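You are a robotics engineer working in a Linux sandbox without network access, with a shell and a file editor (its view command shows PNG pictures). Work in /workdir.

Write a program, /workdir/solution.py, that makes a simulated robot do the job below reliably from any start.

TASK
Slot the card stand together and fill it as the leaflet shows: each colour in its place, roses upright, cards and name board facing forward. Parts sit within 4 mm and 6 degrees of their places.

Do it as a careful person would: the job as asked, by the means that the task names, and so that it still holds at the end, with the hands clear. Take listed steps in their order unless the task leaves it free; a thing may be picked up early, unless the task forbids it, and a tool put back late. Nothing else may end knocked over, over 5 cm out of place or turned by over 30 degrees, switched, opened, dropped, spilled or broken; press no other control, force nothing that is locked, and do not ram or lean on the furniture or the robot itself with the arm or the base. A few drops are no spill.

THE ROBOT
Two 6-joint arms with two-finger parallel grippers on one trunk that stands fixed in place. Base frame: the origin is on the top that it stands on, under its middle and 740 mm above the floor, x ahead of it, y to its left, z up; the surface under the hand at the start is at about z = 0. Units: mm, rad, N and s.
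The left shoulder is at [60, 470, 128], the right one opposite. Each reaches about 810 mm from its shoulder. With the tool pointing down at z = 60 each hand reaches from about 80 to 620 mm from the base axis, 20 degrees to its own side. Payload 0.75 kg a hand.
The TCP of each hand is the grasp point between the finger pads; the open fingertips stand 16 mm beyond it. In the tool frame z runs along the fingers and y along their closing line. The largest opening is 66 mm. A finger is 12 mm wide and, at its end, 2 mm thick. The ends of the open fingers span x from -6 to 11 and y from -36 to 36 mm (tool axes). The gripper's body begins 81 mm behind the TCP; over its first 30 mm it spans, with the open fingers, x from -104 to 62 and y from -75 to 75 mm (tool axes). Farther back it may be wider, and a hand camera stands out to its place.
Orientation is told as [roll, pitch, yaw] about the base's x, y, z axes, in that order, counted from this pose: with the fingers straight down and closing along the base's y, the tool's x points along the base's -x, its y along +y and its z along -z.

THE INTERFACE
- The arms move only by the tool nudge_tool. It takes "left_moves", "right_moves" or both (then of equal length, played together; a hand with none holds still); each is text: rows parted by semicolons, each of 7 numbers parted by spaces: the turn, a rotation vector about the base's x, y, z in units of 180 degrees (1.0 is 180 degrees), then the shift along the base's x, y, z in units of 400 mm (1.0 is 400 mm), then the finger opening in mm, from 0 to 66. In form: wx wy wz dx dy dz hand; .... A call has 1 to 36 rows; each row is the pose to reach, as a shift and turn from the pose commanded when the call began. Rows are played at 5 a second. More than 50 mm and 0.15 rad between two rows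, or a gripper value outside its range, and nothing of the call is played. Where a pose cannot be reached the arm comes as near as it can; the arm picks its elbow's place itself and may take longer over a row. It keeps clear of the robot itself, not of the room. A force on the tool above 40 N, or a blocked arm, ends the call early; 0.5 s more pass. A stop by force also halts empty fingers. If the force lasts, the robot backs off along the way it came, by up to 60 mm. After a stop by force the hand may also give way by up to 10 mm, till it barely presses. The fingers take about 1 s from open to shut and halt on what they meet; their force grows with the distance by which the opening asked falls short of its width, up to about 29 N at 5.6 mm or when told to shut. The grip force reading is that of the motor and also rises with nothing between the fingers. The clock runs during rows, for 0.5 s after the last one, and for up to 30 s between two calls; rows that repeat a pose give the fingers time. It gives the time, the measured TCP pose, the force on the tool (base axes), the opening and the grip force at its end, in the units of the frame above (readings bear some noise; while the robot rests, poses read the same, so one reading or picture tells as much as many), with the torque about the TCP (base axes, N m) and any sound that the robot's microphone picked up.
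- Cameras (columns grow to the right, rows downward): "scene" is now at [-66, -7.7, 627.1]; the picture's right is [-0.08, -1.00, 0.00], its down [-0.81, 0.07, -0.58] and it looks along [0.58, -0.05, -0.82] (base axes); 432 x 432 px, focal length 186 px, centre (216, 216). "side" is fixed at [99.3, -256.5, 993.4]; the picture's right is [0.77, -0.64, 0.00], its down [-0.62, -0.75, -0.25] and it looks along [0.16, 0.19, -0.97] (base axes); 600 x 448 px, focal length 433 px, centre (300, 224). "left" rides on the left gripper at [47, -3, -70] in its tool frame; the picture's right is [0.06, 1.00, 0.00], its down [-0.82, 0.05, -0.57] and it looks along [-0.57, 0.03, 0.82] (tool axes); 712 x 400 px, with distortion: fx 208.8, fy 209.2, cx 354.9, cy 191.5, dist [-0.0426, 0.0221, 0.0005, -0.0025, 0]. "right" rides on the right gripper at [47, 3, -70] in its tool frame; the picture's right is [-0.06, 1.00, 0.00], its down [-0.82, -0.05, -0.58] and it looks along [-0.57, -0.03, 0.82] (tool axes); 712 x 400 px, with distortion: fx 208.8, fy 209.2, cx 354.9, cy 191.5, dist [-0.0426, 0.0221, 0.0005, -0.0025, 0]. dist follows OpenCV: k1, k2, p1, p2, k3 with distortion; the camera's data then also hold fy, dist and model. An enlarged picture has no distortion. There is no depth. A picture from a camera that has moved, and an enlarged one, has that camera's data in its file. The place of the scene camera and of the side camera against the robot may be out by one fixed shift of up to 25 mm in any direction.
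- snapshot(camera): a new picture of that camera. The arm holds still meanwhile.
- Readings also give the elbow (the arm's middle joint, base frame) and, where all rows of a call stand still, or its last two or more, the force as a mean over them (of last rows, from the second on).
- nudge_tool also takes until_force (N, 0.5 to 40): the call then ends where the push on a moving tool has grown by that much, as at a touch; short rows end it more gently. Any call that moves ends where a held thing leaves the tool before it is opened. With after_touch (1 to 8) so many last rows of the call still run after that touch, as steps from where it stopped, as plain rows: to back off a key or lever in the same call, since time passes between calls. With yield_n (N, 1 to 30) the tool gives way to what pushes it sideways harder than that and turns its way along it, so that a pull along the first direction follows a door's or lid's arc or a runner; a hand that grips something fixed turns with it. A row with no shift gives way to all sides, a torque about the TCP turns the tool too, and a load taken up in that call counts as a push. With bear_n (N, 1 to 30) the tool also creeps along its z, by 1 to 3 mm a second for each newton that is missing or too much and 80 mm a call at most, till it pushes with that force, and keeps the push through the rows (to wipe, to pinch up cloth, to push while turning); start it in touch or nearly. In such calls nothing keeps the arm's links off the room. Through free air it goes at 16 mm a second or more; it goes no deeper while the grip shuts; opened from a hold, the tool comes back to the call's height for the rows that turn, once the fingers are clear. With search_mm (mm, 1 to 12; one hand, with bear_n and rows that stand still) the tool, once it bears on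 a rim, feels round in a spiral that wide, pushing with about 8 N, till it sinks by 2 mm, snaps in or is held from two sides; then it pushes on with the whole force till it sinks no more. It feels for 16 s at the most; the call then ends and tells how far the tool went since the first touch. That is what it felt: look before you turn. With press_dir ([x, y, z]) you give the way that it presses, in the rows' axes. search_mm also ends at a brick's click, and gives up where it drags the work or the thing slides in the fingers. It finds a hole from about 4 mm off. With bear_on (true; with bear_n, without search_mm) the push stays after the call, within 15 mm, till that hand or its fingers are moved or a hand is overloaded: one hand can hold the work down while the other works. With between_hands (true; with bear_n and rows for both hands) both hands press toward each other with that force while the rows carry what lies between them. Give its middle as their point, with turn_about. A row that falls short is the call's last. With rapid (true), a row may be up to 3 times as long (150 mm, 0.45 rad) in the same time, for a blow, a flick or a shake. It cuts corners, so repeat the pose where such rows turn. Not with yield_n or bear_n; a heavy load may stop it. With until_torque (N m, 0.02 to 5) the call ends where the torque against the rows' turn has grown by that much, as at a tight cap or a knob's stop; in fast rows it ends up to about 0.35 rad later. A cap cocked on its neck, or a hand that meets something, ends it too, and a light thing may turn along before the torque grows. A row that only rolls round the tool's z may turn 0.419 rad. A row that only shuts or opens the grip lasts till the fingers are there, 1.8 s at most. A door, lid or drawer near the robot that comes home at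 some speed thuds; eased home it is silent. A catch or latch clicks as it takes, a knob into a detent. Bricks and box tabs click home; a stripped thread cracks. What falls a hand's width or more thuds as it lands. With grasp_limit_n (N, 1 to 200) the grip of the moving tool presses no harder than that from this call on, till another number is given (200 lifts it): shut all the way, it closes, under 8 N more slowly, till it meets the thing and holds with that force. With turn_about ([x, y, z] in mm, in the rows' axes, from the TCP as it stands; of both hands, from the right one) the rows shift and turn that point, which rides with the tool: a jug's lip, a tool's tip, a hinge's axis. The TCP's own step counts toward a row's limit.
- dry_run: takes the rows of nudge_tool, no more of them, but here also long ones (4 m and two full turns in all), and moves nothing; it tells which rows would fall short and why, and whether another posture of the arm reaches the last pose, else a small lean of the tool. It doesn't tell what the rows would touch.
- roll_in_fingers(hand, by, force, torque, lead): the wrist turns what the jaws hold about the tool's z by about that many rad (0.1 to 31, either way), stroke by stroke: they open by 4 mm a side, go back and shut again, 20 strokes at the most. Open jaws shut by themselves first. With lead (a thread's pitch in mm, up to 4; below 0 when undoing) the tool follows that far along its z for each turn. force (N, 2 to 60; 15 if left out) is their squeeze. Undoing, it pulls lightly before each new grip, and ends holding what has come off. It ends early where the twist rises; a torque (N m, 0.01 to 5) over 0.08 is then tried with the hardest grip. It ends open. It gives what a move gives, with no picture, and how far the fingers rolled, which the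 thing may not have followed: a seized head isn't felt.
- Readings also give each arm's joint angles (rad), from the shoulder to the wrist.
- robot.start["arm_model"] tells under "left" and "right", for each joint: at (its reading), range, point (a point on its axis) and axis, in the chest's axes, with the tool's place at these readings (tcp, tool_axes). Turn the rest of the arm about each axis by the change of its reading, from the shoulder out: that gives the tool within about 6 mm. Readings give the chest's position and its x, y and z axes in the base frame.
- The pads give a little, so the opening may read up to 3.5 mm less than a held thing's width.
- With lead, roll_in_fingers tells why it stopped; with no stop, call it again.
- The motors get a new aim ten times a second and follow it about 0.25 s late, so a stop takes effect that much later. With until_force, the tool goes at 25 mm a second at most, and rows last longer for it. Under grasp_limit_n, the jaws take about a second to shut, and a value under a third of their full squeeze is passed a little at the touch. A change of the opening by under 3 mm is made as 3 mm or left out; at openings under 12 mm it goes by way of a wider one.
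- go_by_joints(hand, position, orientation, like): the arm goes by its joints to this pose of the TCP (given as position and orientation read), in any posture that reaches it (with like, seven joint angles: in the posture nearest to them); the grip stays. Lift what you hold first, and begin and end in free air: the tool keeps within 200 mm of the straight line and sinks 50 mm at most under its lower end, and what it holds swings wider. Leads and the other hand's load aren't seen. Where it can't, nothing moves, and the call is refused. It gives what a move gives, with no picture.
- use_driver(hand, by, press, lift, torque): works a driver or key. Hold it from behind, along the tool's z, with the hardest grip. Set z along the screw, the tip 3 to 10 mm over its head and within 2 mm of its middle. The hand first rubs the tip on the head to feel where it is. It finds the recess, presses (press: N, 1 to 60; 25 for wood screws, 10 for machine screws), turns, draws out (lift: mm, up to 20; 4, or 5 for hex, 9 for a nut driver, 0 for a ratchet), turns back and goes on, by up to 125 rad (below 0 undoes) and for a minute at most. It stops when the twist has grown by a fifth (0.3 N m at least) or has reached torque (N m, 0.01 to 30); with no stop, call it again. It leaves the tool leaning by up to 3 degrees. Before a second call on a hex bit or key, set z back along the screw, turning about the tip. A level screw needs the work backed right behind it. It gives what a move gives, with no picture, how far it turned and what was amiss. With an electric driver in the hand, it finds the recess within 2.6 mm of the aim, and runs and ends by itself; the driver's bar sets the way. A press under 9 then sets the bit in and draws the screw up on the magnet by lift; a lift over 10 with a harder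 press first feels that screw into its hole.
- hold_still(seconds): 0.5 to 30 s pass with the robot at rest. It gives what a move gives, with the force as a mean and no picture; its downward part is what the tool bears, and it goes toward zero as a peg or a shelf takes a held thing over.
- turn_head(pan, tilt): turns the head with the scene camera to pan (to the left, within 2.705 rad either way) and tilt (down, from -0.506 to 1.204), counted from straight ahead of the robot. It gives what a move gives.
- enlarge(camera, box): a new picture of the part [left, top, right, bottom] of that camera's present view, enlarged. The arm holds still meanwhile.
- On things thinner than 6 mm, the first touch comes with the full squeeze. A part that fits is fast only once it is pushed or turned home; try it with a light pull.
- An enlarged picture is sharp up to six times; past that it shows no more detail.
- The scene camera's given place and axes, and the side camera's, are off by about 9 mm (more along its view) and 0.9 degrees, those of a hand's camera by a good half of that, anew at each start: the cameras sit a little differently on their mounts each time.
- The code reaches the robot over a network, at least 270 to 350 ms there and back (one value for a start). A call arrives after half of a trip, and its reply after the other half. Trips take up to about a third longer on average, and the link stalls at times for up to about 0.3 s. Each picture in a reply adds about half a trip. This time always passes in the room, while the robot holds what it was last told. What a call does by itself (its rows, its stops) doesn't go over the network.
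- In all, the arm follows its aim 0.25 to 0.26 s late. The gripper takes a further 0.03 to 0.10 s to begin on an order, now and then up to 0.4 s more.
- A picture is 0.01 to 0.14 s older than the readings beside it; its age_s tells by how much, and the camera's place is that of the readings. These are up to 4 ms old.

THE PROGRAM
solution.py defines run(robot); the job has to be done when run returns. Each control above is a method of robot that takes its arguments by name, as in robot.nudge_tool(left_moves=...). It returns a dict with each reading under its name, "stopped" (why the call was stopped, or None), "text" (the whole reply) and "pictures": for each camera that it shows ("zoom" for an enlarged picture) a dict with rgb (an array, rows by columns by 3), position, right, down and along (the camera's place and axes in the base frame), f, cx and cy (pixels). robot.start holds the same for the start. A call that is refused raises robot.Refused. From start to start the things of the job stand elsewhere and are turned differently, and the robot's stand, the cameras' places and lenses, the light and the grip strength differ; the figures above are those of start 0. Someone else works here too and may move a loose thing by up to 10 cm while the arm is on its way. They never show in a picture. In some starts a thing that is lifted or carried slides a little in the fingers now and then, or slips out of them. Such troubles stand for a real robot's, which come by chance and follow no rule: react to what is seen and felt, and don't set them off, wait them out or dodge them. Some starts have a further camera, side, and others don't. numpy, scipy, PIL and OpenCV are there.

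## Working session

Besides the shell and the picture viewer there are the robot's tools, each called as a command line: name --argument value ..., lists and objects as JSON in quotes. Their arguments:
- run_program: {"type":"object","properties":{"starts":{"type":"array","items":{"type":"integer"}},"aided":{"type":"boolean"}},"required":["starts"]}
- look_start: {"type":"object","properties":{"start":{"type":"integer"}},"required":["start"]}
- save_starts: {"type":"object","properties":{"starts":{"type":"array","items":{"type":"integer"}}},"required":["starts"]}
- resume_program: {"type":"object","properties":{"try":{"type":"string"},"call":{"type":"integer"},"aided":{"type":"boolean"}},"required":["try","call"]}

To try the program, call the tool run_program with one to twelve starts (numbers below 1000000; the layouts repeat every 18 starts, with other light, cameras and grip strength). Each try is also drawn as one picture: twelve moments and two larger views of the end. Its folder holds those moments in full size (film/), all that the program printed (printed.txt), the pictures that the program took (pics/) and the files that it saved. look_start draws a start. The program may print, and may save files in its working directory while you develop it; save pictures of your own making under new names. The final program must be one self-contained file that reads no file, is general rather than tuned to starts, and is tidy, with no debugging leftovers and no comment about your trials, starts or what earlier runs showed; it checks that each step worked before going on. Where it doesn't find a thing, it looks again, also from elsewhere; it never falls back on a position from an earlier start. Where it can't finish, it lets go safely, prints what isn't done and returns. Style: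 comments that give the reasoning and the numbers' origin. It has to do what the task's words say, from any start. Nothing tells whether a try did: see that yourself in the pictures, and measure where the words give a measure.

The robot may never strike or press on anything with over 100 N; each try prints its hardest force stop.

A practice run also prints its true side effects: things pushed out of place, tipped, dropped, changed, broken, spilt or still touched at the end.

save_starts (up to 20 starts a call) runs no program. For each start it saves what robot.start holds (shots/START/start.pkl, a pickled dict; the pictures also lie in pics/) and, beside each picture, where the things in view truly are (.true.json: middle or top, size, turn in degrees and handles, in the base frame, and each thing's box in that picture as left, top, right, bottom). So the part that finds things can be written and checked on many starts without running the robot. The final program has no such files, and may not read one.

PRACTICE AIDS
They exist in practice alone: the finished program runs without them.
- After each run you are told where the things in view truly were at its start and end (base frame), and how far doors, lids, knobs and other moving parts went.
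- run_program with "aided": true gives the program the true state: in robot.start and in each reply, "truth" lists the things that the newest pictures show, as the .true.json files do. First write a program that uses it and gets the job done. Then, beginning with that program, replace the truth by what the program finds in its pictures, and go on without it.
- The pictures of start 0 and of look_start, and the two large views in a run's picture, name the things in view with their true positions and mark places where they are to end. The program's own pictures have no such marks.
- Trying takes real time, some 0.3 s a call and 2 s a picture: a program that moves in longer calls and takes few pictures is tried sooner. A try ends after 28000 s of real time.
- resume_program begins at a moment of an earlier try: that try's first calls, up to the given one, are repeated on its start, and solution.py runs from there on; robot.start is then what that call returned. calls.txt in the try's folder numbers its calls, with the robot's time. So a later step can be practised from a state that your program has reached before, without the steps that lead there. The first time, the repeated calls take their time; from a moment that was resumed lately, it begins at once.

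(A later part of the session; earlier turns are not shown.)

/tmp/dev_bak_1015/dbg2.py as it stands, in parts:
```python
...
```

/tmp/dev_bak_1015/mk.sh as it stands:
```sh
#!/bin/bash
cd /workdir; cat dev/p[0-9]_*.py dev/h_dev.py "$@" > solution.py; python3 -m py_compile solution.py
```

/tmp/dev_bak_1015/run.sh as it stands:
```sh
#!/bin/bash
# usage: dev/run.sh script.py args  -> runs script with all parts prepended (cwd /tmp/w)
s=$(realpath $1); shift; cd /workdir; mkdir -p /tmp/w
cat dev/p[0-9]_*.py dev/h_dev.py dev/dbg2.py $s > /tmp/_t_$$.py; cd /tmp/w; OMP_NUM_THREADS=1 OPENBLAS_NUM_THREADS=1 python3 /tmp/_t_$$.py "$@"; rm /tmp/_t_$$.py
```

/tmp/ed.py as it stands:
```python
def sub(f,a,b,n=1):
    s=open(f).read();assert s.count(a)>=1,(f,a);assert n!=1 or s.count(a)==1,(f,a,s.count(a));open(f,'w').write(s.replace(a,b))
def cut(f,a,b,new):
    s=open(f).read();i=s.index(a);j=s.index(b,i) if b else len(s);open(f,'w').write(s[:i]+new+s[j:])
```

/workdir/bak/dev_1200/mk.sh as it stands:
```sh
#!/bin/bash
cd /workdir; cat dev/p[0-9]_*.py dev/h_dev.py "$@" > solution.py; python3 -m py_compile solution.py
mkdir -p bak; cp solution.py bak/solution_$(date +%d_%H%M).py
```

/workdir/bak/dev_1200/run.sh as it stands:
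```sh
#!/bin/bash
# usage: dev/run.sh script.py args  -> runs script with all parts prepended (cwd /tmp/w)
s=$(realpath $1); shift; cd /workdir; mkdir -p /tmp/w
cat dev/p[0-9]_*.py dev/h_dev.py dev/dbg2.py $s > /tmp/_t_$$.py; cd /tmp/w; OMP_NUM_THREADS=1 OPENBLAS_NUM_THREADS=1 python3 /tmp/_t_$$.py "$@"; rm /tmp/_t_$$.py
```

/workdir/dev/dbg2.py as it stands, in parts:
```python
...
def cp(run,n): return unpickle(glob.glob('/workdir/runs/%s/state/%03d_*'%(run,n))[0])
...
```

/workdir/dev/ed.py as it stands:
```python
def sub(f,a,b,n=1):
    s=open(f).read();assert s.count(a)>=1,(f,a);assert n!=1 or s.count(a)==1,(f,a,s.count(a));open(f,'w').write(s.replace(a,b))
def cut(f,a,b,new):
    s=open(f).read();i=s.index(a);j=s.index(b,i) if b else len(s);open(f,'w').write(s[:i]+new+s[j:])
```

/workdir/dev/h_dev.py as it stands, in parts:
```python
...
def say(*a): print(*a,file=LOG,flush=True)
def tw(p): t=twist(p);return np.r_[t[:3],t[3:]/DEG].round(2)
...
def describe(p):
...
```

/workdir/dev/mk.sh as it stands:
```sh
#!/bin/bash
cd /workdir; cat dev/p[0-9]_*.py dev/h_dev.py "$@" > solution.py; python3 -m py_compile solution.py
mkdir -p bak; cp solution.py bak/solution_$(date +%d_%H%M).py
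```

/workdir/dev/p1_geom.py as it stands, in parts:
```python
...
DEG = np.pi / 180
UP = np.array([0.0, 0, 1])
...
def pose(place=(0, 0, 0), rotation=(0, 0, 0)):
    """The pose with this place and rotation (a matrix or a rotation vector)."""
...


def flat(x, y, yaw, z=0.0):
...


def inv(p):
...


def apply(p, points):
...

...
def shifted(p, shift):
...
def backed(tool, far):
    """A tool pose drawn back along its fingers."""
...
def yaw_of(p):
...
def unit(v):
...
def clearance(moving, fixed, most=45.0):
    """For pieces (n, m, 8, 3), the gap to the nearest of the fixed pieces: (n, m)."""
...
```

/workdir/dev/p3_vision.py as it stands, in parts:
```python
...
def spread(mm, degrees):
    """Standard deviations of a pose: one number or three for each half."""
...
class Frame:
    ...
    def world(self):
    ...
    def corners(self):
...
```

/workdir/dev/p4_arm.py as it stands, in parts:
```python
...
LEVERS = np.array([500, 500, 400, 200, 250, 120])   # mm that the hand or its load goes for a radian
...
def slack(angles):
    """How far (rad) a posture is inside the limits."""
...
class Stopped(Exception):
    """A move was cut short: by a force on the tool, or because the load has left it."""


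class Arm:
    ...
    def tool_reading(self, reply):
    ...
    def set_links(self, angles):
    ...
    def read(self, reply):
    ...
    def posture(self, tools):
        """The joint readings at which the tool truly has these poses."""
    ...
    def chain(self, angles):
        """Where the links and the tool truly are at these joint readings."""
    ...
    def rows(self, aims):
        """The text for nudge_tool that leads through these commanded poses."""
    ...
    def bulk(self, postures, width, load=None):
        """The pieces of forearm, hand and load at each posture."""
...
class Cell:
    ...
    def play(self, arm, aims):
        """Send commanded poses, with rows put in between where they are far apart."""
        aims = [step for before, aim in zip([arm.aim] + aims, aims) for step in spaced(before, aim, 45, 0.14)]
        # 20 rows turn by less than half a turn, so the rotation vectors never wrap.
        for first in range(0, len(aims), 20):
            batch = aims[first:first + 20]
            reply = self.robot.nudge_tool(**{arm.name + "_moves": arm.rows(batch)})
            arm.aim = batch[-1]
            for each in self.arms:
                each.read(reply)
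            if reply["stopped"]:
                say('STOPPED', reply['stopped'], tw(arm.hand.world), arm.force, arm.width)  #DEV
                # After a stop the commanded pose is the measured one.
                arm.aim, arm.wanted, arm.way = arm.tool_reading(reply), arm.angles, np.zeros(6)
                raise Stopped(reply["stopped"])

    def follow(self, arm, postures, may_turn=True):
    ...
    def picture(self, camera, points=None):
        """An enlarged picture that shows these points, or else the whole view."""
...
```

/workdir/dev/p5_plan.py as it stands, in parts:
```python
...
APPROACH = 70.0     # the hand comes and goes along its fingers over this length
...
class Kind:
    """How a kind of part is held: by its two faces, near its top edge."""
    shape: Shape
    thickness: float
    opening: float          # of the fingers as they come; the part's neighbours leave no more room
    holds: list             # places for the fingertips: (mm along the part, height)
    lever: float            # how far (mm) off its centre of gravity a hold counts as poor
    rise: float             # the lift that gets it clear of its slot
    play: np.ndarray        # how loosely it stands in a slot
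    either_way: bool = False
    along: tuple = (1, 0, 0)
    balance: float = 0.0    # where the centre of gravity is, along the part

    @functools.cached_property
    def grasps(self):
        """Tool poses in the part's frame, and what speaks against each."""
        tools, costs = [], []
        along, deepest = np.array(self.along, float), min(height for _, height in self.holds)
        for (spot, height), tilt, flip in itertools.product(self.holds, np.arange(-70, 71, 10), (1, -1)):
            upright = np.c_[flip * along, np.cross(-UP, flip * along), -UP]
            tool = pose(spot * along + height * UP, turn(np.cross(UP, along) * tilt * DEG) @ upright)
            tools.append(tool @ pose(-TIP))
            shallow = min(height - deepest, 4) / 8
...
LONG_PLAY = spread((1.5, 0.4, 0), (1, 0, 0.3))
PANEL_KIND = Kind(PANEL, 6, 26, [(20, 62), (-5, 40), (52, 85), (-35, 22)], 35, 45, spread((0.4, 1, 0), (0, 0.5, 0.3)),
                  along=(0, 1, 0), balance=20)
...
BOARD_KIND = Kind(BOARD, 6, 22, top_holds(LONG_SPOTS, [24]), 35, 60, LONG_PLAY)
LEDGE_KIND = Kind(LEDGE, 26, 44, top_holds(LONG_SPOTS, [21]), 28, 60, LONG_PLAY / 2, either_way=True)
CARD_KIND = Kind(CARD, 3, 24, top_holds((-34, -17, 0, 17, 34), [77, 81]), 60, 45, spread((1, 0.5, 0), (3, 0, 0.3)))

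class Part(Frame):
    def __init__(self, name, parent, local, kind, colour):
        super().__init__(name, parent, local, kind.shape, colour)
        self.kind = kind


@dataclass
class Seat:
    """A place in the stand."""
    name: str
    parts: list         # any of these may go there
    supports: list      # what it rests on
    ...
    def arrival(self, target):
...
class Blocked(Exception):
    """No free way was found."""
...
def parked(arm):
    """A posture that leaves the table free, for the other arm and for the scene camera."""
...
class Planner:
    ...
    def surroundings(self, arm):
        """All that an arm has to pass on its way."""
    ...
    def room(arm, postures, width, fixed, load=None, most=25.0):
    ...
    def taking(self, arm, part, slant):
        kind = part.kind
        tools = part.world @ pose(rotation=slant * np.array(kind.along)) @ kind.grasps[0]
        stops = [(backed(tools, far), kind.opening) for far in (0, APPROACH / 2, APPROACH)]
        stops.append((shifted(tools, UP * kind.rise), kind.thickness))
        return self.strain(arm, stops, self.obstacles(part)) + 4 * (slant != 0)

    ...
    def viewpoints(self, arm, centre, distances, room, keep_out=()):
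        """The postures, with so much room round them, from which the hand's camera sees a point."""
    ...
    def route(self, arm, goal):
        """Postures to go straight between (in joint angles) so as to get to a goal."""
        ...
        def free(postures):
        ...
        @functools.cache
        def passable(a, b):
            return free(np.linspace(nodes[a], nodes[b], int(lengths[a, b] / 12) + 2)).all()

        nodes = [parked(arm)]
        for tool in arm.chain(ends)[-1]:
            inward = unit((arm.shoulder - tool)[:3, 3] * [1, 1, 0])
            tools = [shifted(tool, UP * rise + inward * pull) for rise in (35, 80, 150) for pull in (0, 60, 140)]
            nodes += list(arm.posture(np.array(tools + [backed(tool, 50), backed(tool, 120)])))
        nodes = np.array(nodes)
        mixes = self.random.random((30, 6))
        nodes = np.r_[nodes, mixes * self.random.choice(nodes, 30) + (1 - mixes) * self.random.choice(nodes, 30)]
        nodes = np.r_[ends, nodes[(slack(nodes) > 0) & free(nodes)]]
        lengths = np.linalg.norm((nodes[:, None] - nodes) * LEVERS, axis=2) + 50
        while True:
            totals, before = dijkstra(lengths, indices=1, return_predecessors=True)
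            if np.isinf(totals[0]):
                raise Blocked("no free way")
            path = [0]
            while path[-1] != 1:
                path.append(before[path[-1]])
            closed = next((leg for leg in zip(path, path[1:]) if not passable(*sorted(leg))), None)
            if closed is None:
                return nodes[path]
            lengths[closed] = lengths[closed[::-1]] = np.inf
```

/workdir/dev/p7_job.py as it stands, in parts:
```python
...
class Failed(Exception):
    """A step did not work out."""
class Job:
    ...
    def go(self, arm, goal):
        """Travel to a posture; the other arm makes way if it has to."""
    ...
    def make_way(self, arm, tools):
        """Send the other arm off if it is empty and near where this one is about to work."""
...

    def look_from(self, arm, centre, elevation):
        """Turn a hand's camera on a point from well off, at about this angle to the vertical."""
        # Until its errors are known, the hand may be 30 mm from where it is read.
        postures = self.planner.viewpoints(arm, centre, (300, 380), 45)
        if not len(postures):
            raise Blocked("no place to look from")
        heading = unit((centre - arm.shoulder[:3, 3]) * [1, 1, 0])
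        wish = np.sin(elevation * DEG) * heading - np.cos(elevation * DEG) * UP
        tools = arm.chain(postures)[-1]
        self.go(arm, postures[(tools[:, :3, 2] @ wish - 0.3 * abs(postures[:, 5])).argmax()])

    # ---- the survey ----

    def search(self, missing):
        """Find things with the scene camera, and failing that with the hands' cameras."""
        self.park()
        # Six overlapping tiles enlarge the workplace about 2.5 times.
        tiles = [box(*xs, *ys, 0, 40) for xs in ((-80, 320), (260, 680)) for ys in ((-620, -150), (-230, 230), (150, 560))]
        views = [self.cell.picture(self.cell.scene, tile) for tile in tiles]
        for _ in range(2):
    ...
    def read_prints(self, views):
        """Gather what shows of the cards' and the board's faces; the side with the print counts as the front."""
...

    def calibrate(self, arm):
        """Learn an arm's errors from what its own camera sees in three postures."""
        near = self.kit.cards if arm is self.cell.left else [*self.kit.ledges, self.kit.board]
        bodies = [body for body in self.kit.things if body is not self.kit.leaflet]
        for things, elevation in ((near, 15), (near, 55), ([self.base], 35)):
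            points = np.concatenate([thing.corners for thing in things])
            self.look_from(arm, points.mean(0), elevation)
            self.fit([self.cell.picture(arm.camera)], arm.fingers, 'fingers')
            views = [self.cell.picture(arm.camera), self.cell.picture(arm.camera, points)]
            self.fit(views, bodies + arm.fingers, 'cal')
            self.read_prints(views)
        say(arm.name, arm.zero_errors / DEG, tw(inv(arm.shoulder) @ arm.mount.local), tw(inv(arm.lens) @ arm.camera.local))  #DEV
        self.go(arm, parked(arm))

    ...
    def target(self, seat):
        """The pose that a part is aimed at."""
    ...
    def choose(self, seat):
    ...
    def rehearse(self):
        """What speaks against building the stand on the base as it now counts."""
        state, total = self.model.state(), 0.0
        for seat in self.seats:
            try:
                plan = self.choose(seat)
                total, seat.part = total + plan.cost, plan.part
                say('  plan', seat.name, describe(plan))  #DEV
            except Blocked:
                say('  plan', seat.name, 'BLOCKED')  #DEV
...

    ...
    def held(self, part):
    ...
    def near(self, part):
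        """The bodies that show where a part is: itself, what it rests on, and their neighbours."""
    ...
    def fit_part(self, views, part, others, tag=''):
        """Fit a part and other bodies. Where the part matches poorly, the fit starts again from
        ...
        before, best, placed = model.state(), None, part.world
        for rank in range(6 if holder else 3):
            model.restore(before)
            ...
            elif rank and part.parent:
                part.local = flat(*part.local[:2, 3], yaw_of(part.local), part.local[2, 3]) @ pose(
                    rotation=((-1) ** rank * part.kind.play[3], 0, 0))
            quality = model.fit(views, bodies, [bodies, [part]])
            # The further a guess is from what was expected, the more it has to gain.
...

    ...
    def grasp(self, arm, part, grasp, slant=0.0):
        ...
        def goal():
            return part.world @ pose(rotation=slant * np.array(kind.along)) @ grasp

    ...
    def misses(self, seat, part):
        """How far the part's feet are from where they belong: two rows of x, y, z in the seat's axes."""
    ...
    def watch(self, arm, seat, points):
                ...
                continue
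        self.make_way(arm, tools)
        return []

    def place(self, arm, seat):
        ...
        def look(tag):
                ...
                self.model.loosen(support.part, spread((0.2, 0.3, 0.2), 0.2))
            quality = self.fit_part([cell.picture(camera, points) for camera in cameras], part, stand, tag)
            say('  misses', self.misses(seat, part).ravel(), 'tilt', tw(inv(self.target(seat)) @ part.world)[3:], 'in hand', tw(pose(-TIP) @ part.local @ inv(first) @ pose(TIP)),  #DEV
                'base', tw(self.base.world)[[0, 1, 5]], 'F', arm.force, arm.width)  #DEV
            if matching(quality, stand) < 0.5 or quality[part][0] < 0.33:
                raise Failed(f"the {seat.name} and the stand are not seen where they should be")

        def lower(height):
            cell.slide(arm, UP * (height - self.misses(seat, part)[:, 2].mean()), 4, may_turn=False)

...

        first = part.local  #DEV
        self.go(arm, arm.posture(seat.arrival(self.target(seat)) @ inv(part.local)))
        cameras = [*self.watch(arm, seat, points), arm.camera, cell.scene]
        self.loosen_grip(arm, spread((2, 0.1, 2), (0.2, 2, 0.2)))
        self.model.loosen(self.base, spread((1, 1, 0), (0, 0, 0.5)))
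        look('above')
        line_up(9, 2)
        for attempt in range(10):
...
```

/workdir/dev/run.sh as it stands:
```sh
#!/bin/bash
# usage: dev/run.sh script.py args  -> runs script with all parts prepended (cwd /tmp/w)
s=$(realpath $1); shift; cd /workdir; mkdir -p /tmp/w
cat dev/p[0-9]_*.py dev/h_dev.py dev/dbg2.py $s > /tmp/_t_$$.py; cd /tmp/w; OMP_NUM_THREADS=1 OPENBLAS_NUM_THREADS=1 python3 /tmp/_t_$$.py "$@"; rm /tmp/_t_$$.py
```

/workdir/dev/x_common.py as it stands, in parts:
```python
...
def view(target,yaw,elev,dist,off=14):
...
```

```bash
cd /workdir/runs; sed -n 530,560p 019_start41/calls.txt | cut -c1-170; ls 019_start41/state | tail -4
cat > /tmp/a.py <<'E'
j=cp('019_start41',535)
for a in j.arms: print(a.name,a.angles,a.wanted,'slack',slack(a.wanted),tw(a.hand.world),a.held and a.held.name,a.sag)
seat=[s for s in j.seats if s.part is None][0]
a=j.cell.left
plan=j.choose(seat);print(describe(plan))
goal=a.posture(seat.arrival(j.target(seat))@inv(a.held.local));print(goal,slack(goal))
for g in (goal,parked(a)):
    try: print(j.planner.route(a,g))
    except Blocked as e: print(e)
fixed=j.planner.surroundings(a)
print(j.planner.room(a,np.array([a.wanted,goal,parked(a)]),a.width,fixed,a.load))
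print(clearance(a.bulk(np.array([a.wanted,goal]),a.width,a.load),fixed,50))
j=cp('019_start41',546)
for a in j.arms: print(a.name,a.angles,a.wanted,'slack',slack(a.wanted),tw(a.hand.world),a.held and a.held.name,a.sag)
a=j.cell.left
for g in (goal,parked(a)):
    try: print(j.planner.route(a,g))
    except Blocked as e: print(e)
E
cd /workdir; dev/run.sh /tmp/a.py
```

```text
530 1018.4 s enlarge
531 1020.2 s nudge_tool
532 1022.3 s nudge_tool
533 1022.6 s enlarge
534 1027.8 s nudge_tool
535 1030.1 s nudge_tool
536 1032.2 s nudge_tool
537 1037.1 s nudge_tool
538 1040.8 s nudge_tool
539 1042.3 s nudge_tool
540 1042.7 s enlarge
541 1043.3 s enlarge
542 1043.8 s enlarge
543 1044.4 s enlarge
544 1044.9 s enlarge
545 1045.5 s enlarge
546 1059.9 s nudge_tool
547 1062.2 s nudge_tool
548 1063.7 s nudge_tool
549 1065.2 s nudge_tool
550 1065.6 s enlarge
551 1066.2 s enlarge
552 1066.7 s enlarge
553 1067.3 s enlarge
554 1067.9 s enlarge
555 1068.5 s enlarge
556 1086.2 s nudge_tool
557 1088.7 s nudge_tool
558 1091.4 s nudge_tool
559 1097.2 s nudge_tool
560 1098.7 s nudge_tool
479_blue_card.pkl
518_green_card.pkl
535_green_card.pkl
546_green_card.pkl
left [-0.85 -0.23  2.2  -0.2   0.66 -2.69] [-0.85 -0.23  2.2  -0.19  0.65 -2.7 ] slack 0.29875720137187445 [283.26 182.34 145.42 132.42 -92.15  38.83] green [ 0.    0.01  0.01 -0.04 -0.04  0.04]
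right [-0.13 -0.34  1.56 -0.    1.9  -0.13] [-0.12 -0.33  1.57  0.    1.91 -0.12] slack 0.24336224553751418 [ 299.39 -499.01  335.02   -4.68  178.93    1.06] None [ 0.   -0.01  0.01  0.   -0.01  0.  ]
l 1.1 -34/81/-30
[-1.07  0.8   0.49 -0.26  1.38 -2.67] 0.16332588140700827
[[-0.85 -0.23  2.2  -0.19  0.65 -2.7 ]
 [-1.03 -0.32  0.35 -0.17  0.88 -2.75]
 [-1.07  0.8   0.49 -0.26  1.38 -2.67]]
[[-0.85 -0.23  2.2  -0.19  0.65 -2.7 ]
 [-0.37 -0.3   1.54 -0.01  1.75 -0.66]
 [ 0.12 -0.33  1.57  0.    1.91  0.12]]
[17.83 10.58 25.  ]
[[50 41 50 50 41 50 50 50 50 50 50 17]
 [50 28 39 44 12 34 44 50 44 50 50 10]]
left [ 0.13 -0.3   1.54 -0.04  1.9   0.17] [ 0.12 -0.33  1.57  0.    1.91  0.12] slack 0.24336224553751418 [ 310.02  499.4   328.41   -8.5  -179.71    5.21] green [-0.   -0.01  0.03 -0.   -0.03  0.  ]
right [-0.12 -0.34  1.57 -0.    1.91 -0.13] [-0.12 -0.33  1.57  0.    1.91 -0.12] slack 0.24336224553751418 [ 297.8  -497.18  331.34    5.52 -179.65   -1.2 ] None [ 0.    0.    0.01  0.01 -0.02  0.01]
no free way
[[ 0.12 -0.33  1.57  0.    1.91  0.12]
 [ 0.12 -0.33  1.57  0.    1.91  0.12]]
```

```bash
cd /workdir/runs; for d in 01[0-9]_start*; do if [ -f $d/log.txt ]; then p=$(grep -c PLACED $d/log.txt); s=$(grep -E "STOPPED" $d/log.txt | cut -c9-60 | tr '\n' '|'); echo "$d $p $s"; fi; done | cut -c1-170; grep -B3 -A3 "STOPPED" 019_start48/log.txt 018_start28/log.txt | cut -c1-260
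```

```text
011_start9 0 
012_start0 0 
012_start1 0 
012_start2 0 
012_start3 0 
012_start4 0 
012_start5 0 
012_start6 0 
012_start7 0 
012_start8 0 
013_start10 0 
013_start11 0 
013_start12 0 
013_start13 0 
013_start14 0 
013_start15 0 
013_start16 0 
013_start17 0 
013_start9 0 
014_start12 0 
014_start4 0 
015_start4 4 
016_start4 0 
017_start0 6 
017_start14 1 
017_start3 10 
017_start4 10 
017_start5 8 
017_start7 0 
018_start19 13 
018_start20 14 
018_start24 1 time: 252.5|
018_start26 13 
018_start27 14 
018_start28 13 time: 384.5|
018_start29 14 
018_start33 3 time: 312.1|
019_start24 13 
019_start33 13 
019_start36 1 
019_start39 13 
019_start40 13 
019_start41 10 
019_start43 13 
019_start48 13 stopped in row 6 (right hand): the held thing left t|
019_start49 13 
019_start50 13 
019_start48/log.txt- fit 134 at rank0 ledge 1.00/60 panel 0.82/6
019_start48/log.txt- grasp miss [-0.61  0.43 -2.61 -0.35  0.06 -0.24]
019_start48/log.txt- width 25.2
019_start48/log.txt:STOPPED stopped in row 6 (right hand): the held thing left the tool; the commanded pose is now the measured one [ 411.65  -23.45   79.19  101.6  -148.29   -0.2 ] [3.8 5.8 1.8] 0.0
019_start48/log.txt-SETBACK Stopped('stopped in row 6 (right hand): the held thing left the tool; the commanded pose is now the measured one')
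019_start48/log.txt-CHECKPOINT 274 back ledge t 478.9 wall 600
019_start48/log.txt-LOST ledge [417.19  -8.55  41.2    0.21   0.15  68.84]
--
018_start28/log.txt- fit 134 at board  1.00/12 name b 0.41/14 *ledge 0.99/41 ledge 0.75/25
018_start28/log.txt- grasp miss [-0.13 -0.76  0.87  0.03  0.19  0.06]
018_start28/log.txt- width 25.5
018_start28/log.txt:STOPPED time: 384.5
018_start28/log.txt-left_position: [313.2, -12.5, 189.8]
018_start28/log.txt-left_orientation: [-0.091, -1.026, -1.269]
018_start28/log.txt-left_force: [-0.8, -0.3, -0.5]
```

```bash
cd /workdir; grep -h "TEXT" runs/01[5-9]*/log.txt | cut -d' ' -f3- | cut -c1-150 | sed 's/[0-9.]\+/N/g' | sort | uniq -c | sort -rn | head; grep -n -A3 -B3 "TEXT 557" runs/019_start41/log.txt | cut -c1-250
```

```text
      1 left hand out of reach, approached as far as the arm can: row N (row N: the arm is stretched; short by N mm and N rad)
781-   print name board -1.0 -0.5 282 0.67
782-   print name board -1.0 -0.5 366 0.71
783-===== green card l 1.0 -34/81/-30 128.549160299
784:TEXT 557 left hand out of reach, approached as far as the arm can: row 8 (row 8: the arm is stretched; short by 15.0 mm and 0.07 rad)
785- watch 33 [0.94 1.14 1.2  1.36 1.41 1.69]
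786-   creep [ 0.5   0.56 -0.24 -0.06 -0.03 -0.04] right
787-   creep [-0.5  -0.54 -0.39  0.07 -0.01  0.11] left
```

```bash
cd /workdir/dev; cp -r /workdir/dev /workdir/bak/dev_1330; cat > /tmp/e.py <<'E'
from ed import *
# ---- arm: a row out of reach ends the call
sub('p4_arm.py','''            if reply["stopped"]:
                say('STOPPED', reply['stopped'], tw(arm.hand.world), arm.force, arm.width)  #DEV
                # After a stop the commanded pose is the measured one.
                arm.aim, arm.wanted, arm.way = arm.tool_reading(reply), arm.angles, np.zeros(6)
                raise Stopped(reply["stopped"])
''','''            if reply["stopped"] or "out of reach" in reply["text"]:
                say('STOPPED', reply['stopped'], tw(arm.hand.world), arm.force, arm.width)  #DEV
                # After a stop the commanded pose is the measured one.
                arm.aim, arm.wanted, arm.way = arm.tool_reading(reply), arm.angles, np.zeros(6)
                raise Stopped(reply["stopped"] or "a pose was out of reach")
''')
sub('p4_arm.py','"""A move was cut short: by a force on the tool, or because the load has left it."""','"""A move was cut short: by a force on the tool, a pose out of reach, or the load leaving it."""')
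# ---- kinds: lean
sub('p5_plan.py','''    play: np.ndarray        # how loosely it stands in a slot
''','''    play: np.ndarray        # how loosely it stands in a slot
    tip: float = 7 * DEG    # how far it can lean there
''')
sub('p5_plan.py','spread((0.4, 1, 0), (0, 0.5, 0.3)),','spread((0.4, 1, 0), (0, 1.5, 0.3)),')
sub('p5_plan.py','LONG_PLAY / 2, either_way=True)','LONG_PLAY / 2, 0, either_way=True)')
sub('p5_plan.py','spread((1, 0.5, 0), (3, 0, 0.3)))','spread((1, 0.5, 0), (3, 0, 0.3)),\n                 4 * DEG)')
sub('p5_plan.py','''        self.kind = kind

''','''        self.kind = kind

    def tipped(self, lean):
        """Its pose if it leant sideways by so much where it stands."""
        placed = self.world
        return flat(*placed[:2, 3], yaw_of(placed), placed[2, 3]) @ pose(rotation=lean * np.array(self.kind.along))

''')
sub('p5_plan.py','tools = part.world @ pose(rotation=slant * np.array(kind.along)) @ kind.grasps[0]','tools = (part.tipped(slant) if slant else part.world) @ kind.grasps[0]')
sub('p7_job.py','return part.world @ pose(rotation=slant * np.array(kind.along)) @ grasp','return (part.tipped(slant) if slant else part.world) @ grasp')
sub('p7_job.py','''                part.local = flat(*part.local[:2, 3], yaw_of(part.local), part.local[2, 3]) @ pose(
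                    rotation=((-1) ** rank * part.kind.play[3], 0, 0))
''','''                part.local = inv(part.parent.world) @ part.tipped((2 - rank) * part.kind.tip)
''')
sub('p7_job.py','for rank in range(6 if holder else 3):','for rank in range(6 if holder else 4):')
# ---- route
cut('p5_plan.py','''        @functools.cache
        def passable''',None,'''        def passable(a, b):
            return free(np.linspace(a, b, int(np.linalg.norm((b - a) * LEVERS) / 12) + 6)).all()

        # Stops on the way: above and behind either end, and more and more mixtures of these.
        seeds = [parked(arm)]
        for angles, tool in zip(ends, arm.chain(ends)[-1]):
            inward = unit((arm.shoulder - tool)[:3, 3] * [1, 1, 0])
            tools = [shifted(tool, UP * rise + inward * pull) for rise in (35, 80, 150) for pull in (0, 60, 140)]
            seeds += list(arm.posture(np.array(tools + [backed(tool, 50), backed(tool, 120)])))
            seeds += [angles + lift * np.array([0, -1, bend, 0, 0, 0]) for lift in (0.12, 0.3, 0.6) for bend in (0, 0.7)]
        seeds = np.array(seeds)
        for count in (30, 100, 300):
            mixes = self.random.random((count, 6))
            stops = np.r_[seeds, mixes * self.random.choice(seeds, count) + (1 - mixes) * self.random.choice(seeds, count)]
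            # With the elbow nearly straight, the arm cannot follow fast rows.
            stops = stops[(slack(stops) > 0) & (stops[:, 2] > min(0.6, *ends[:, 2]) - 0.01)]
            path = shortest_path(np.r_[ends, stops[free(stops)]], passable)
            if path is not None:
                return path
        raise Blocked("no free way")


def shortest_path(postures, passable, tries=250):
    """From the first posture to the second by way of others; only the legs that are wanted are checked."""
    lengths = np.linalg.norm((postures[:, None] - postures) * LEVERS, axis=2)
    # Among many postures, short legs are the likelier to be free.
    lengths = 50 + (lengths if len(postures) < 70 else lengths + lengths ** 2 / 300)
    check = functools.cache(lambda a, b: passable(postures[a], postures[b]))
    for _ in range(tries):
        totals, before = dijkstra(lengths, indices=1, return_predecessors=True)
        if np.isinf(totals[0]):
            break
        path = [0]
        while path[-1] != 1:
            path.append(before[path[-1]])
        closed = next((leg for leg in zip(path, path[1:]) if not check(*sorted(leg))), None)
        if closed is None:
            return postures[path]
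        lengths[closed] = lengths[closed[::-1]] = np.inf
    return None
''')
# ---- place: the other arm makes way first
sub('p7_job.py','''        self.make_way(arm, tools)
        return []
''','''        return []
''')
sub('p7_job.py','''        self.go(arm, arm.posture(seat.arrival(self.target(seat)) @ inv(part.local)))
''','''        tools = np.array([seat.arrival(self.target(seat)), self.target(seat)]) @ inv(part.local)
        self.make_way(arm, [*tools, backed(tools[1], APPROACH)])
        self.go(arm, arm.posture(tools[0]))
''')
# ---- prints
cut('p7_job.py','    def look_from(','    # ---- the survey','''    def look_from(self, arm, centre, elevation, heading=None):
        """Turn a hand's camera on a point from well off, at about this angle to the vertical,
        and along this heading or else away from the shoulder."""
        # Until its errors are known, the hand may be 30 mm from where it is read.
        postures = self.planner.viewpoints(arm, centre, (300, 380), 45)
        if not len(postures):
            raise Blocked("no place to look from")
        heading = unit((centre - arm.shoulder[:3, 3] if heading is None else heading) * [1, 1, 0])
        wish = np.sin(elevation * DEG) * heading - np.cos(elevation * DEG) * UP
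        tools = arm.chain(postures)[-1]
        self.go(arm, postures[(tools[:, :3, 2] @ wish - 0.1 * abs(postures[:, 5])).argmax()])

''')
sub('p7_job.py','''    def calibrate(self, arm):''','''    def find_front(self, part):
        """Look at a card or the board from either side until it is clear which has the print."""
        for arm, side in sorted(itertools.product(self.arms, (1, -1)), key=lambda view: np.linalg.norm(
                (view[0].shoulder - part.world @ pose((0, -200 * view[1], 0)))[:3, 3])):
            if self.prints.get(part, 1) < 0.7 and arm.held is None:
                self.look_from(arm, part.corners.mean(0), 40, side * part.world[:3, 1])
                views = [self.cell.picture(arm.camera, points) for points in (None, part.corners)]
                self.fit_part(views, part, self.near(part), 'front')
                self.read_prints(views)
        if self.prints.get(part, 1) < 0.3:
            raise Failed(f"the front of the {part.name} does not show")

    def calibrate(self, arm):''')
sub('p7_job.py','''        plan = self.choose(seat)
        say('=====\'''','''        self.find_front(seat.parts[0])
        plan = self.choose(seat)
        say('=====\'''')
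sub('p7_job.py','''            quality = self.fit_part([cell.picture(camera, points) for camera in cameras], part, stand, tag)
''','''            views = [cell.picture(camera, points) for camera in cameras]
            quality = self.fit_part(views, part, stand, tag)
''')
sub('p7_job.py','''                raise Failed(f"the {seat.name} and the stand are not seen where they should be")
''','''                raise Failed(f"the {seat.name} and the stand are not seen where they should be")
            return views
''')
sub('p7_job.py','''        look('above')
''','''        self.read_prints(look('above'))
        if abs(self.misses(seat, part)[:, :2]).max() > 40:
            raise Failed(f"the {seat.name} is not held as it should be")
''')
E
python3 /tmp/e.py; cat > /tmp/a.py <<'E'
for n in (535,546):
  j=cp('019_start41',n)
  seat=[s for s in j.seats if s.part is None][0]
  a=j.cell.left
  goal=a.posture(seat.arrival(j.target(seat))@inv(a.held.local))
  for k in range(4):
    t=time.time()
    try: r=j.planner.route(a,goal);print(len(r),r[:,2],time.time()-t)
    except Blocked as e: print(e,time.time()-t)
E
cd /workdir; dev/run.sh /tmp/a.py
```

```text
4 [2.2  1.42 0.49 0.49] 0.24692010879516602
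4 [2.2  1.42 0.49 0.49] 0.20218920707702637
4 [2.2  1.42 0.49 0.49] 0.23142552375793457
4 [2.2  1.42 0.49 0.49] 0.2434389591217041
4 [1.57 1.09 0.49 0.49] 0.3310728073120117
3 [1.57 0.49 0.49] 0.4006764888763428
4 [1.57 1.09 0.49 0.49] 0.18325138092041016
4 [1.57 0.78 0.49 0.49] 0.17611002922058105
```

```bash
cd /workdir; dev/mk.sh; cat > /tmp/a.py <<'E'
j=cp('019_start40',[int(os.path.basename(f)[:3]) for f in sorted(glob.glob('/workdir/runs/019_start40/state/*purple*'))][0])
print(j.prints.values())
class R:
    def __getattr__(s,n): raise SystemExit('call '+n)
j.cell.robot=R()
def go(arm,goal):
    arm.set_links(goal);c=arm.camera.world;p=j.kit.cards[[c.name for c in j.kit.cards].index('purple')]
    print(arm.name,goal,unit(apply(inv(p.world),c[:3,3])))
j.go=go
p=j.kit.cards[[c.name for c in j.kit.cards].index('purple')]
for a in j.arms:
  for side in (1,-1):
    try: j.look_from(a,p.corners.mean(0),40,side*p.world[:3,1])
    except Blocked as e: print(a.name,side,e)
E
dev/run.sh /tmp/a.py
```

```text
dict_values([np.float64(4.625414536693038), np.float64(4.260120103360601), np.float64(1.5139794351458324), np.float64(4.6468465196484825), np.float64(3.3032206465921665), 0.0, np.float64(8.388685661756833)])
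left [-0.51 -0.6   1.95  0.    1.7   0.16] [0.11 0.13 0.99]
left [-1.33 -1.06  2.26  0.37  1.67 -0.92] [0.07 0.45 0.89]
right 1 no place to look from
right -1 no place to look from
```

```bash
cd /workdir/dev; cat > /tmp/e.py <<'E'
from ed import *
cut('p7_job.py','    def look_from(','    # ---- the survey','''    def look_from(self, arm, centre, elevation, heading=None, distances=(300, 380)):
        """Turn a hand's camera on a point, at about this angle to the vertical, and along this
        heading or else away from the shoulder. Tells whether there was a place to look from."""
        # Until its errors are known, the hand may be 30 mm from where it is read.
        postures = self.planner.viewpoints(arm, centre, distances, 45)
        heading = unit((centre - arm.shoulder[:3, 3] if heading is None else heading) * [1, 1, 0])
        wish = np.sin(elevation * DEG) * heading - np.cos(elevation * DEG) * UP
        if len(postures):
            tools = arm.chain(postures)[-1]
            self.go(arm, postures[(tools[:, :3, 2] @ wish - 0.1 * abs(postures[:, 5])).argmax()])
        return len(postures) > 0

''')
sub('p7_job.py','''            if self.prints.get(part, 1) < 0.7 and arm.held is None:
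                self.look_from(arm, part.corners.mean(0), 40, side * part.world[:3, 1])
''','''            if (self.prints.get(part, 1) < 0.7 and arm.held is None
                    and self.look_from(arm, part.corners.mean(0), 40, side * part.world[:3, 1], (200, 280, 360))):
''')
E
python3 /tmp/e.py; cd ..; dev/mk.sh
```

```text
(no output)
```

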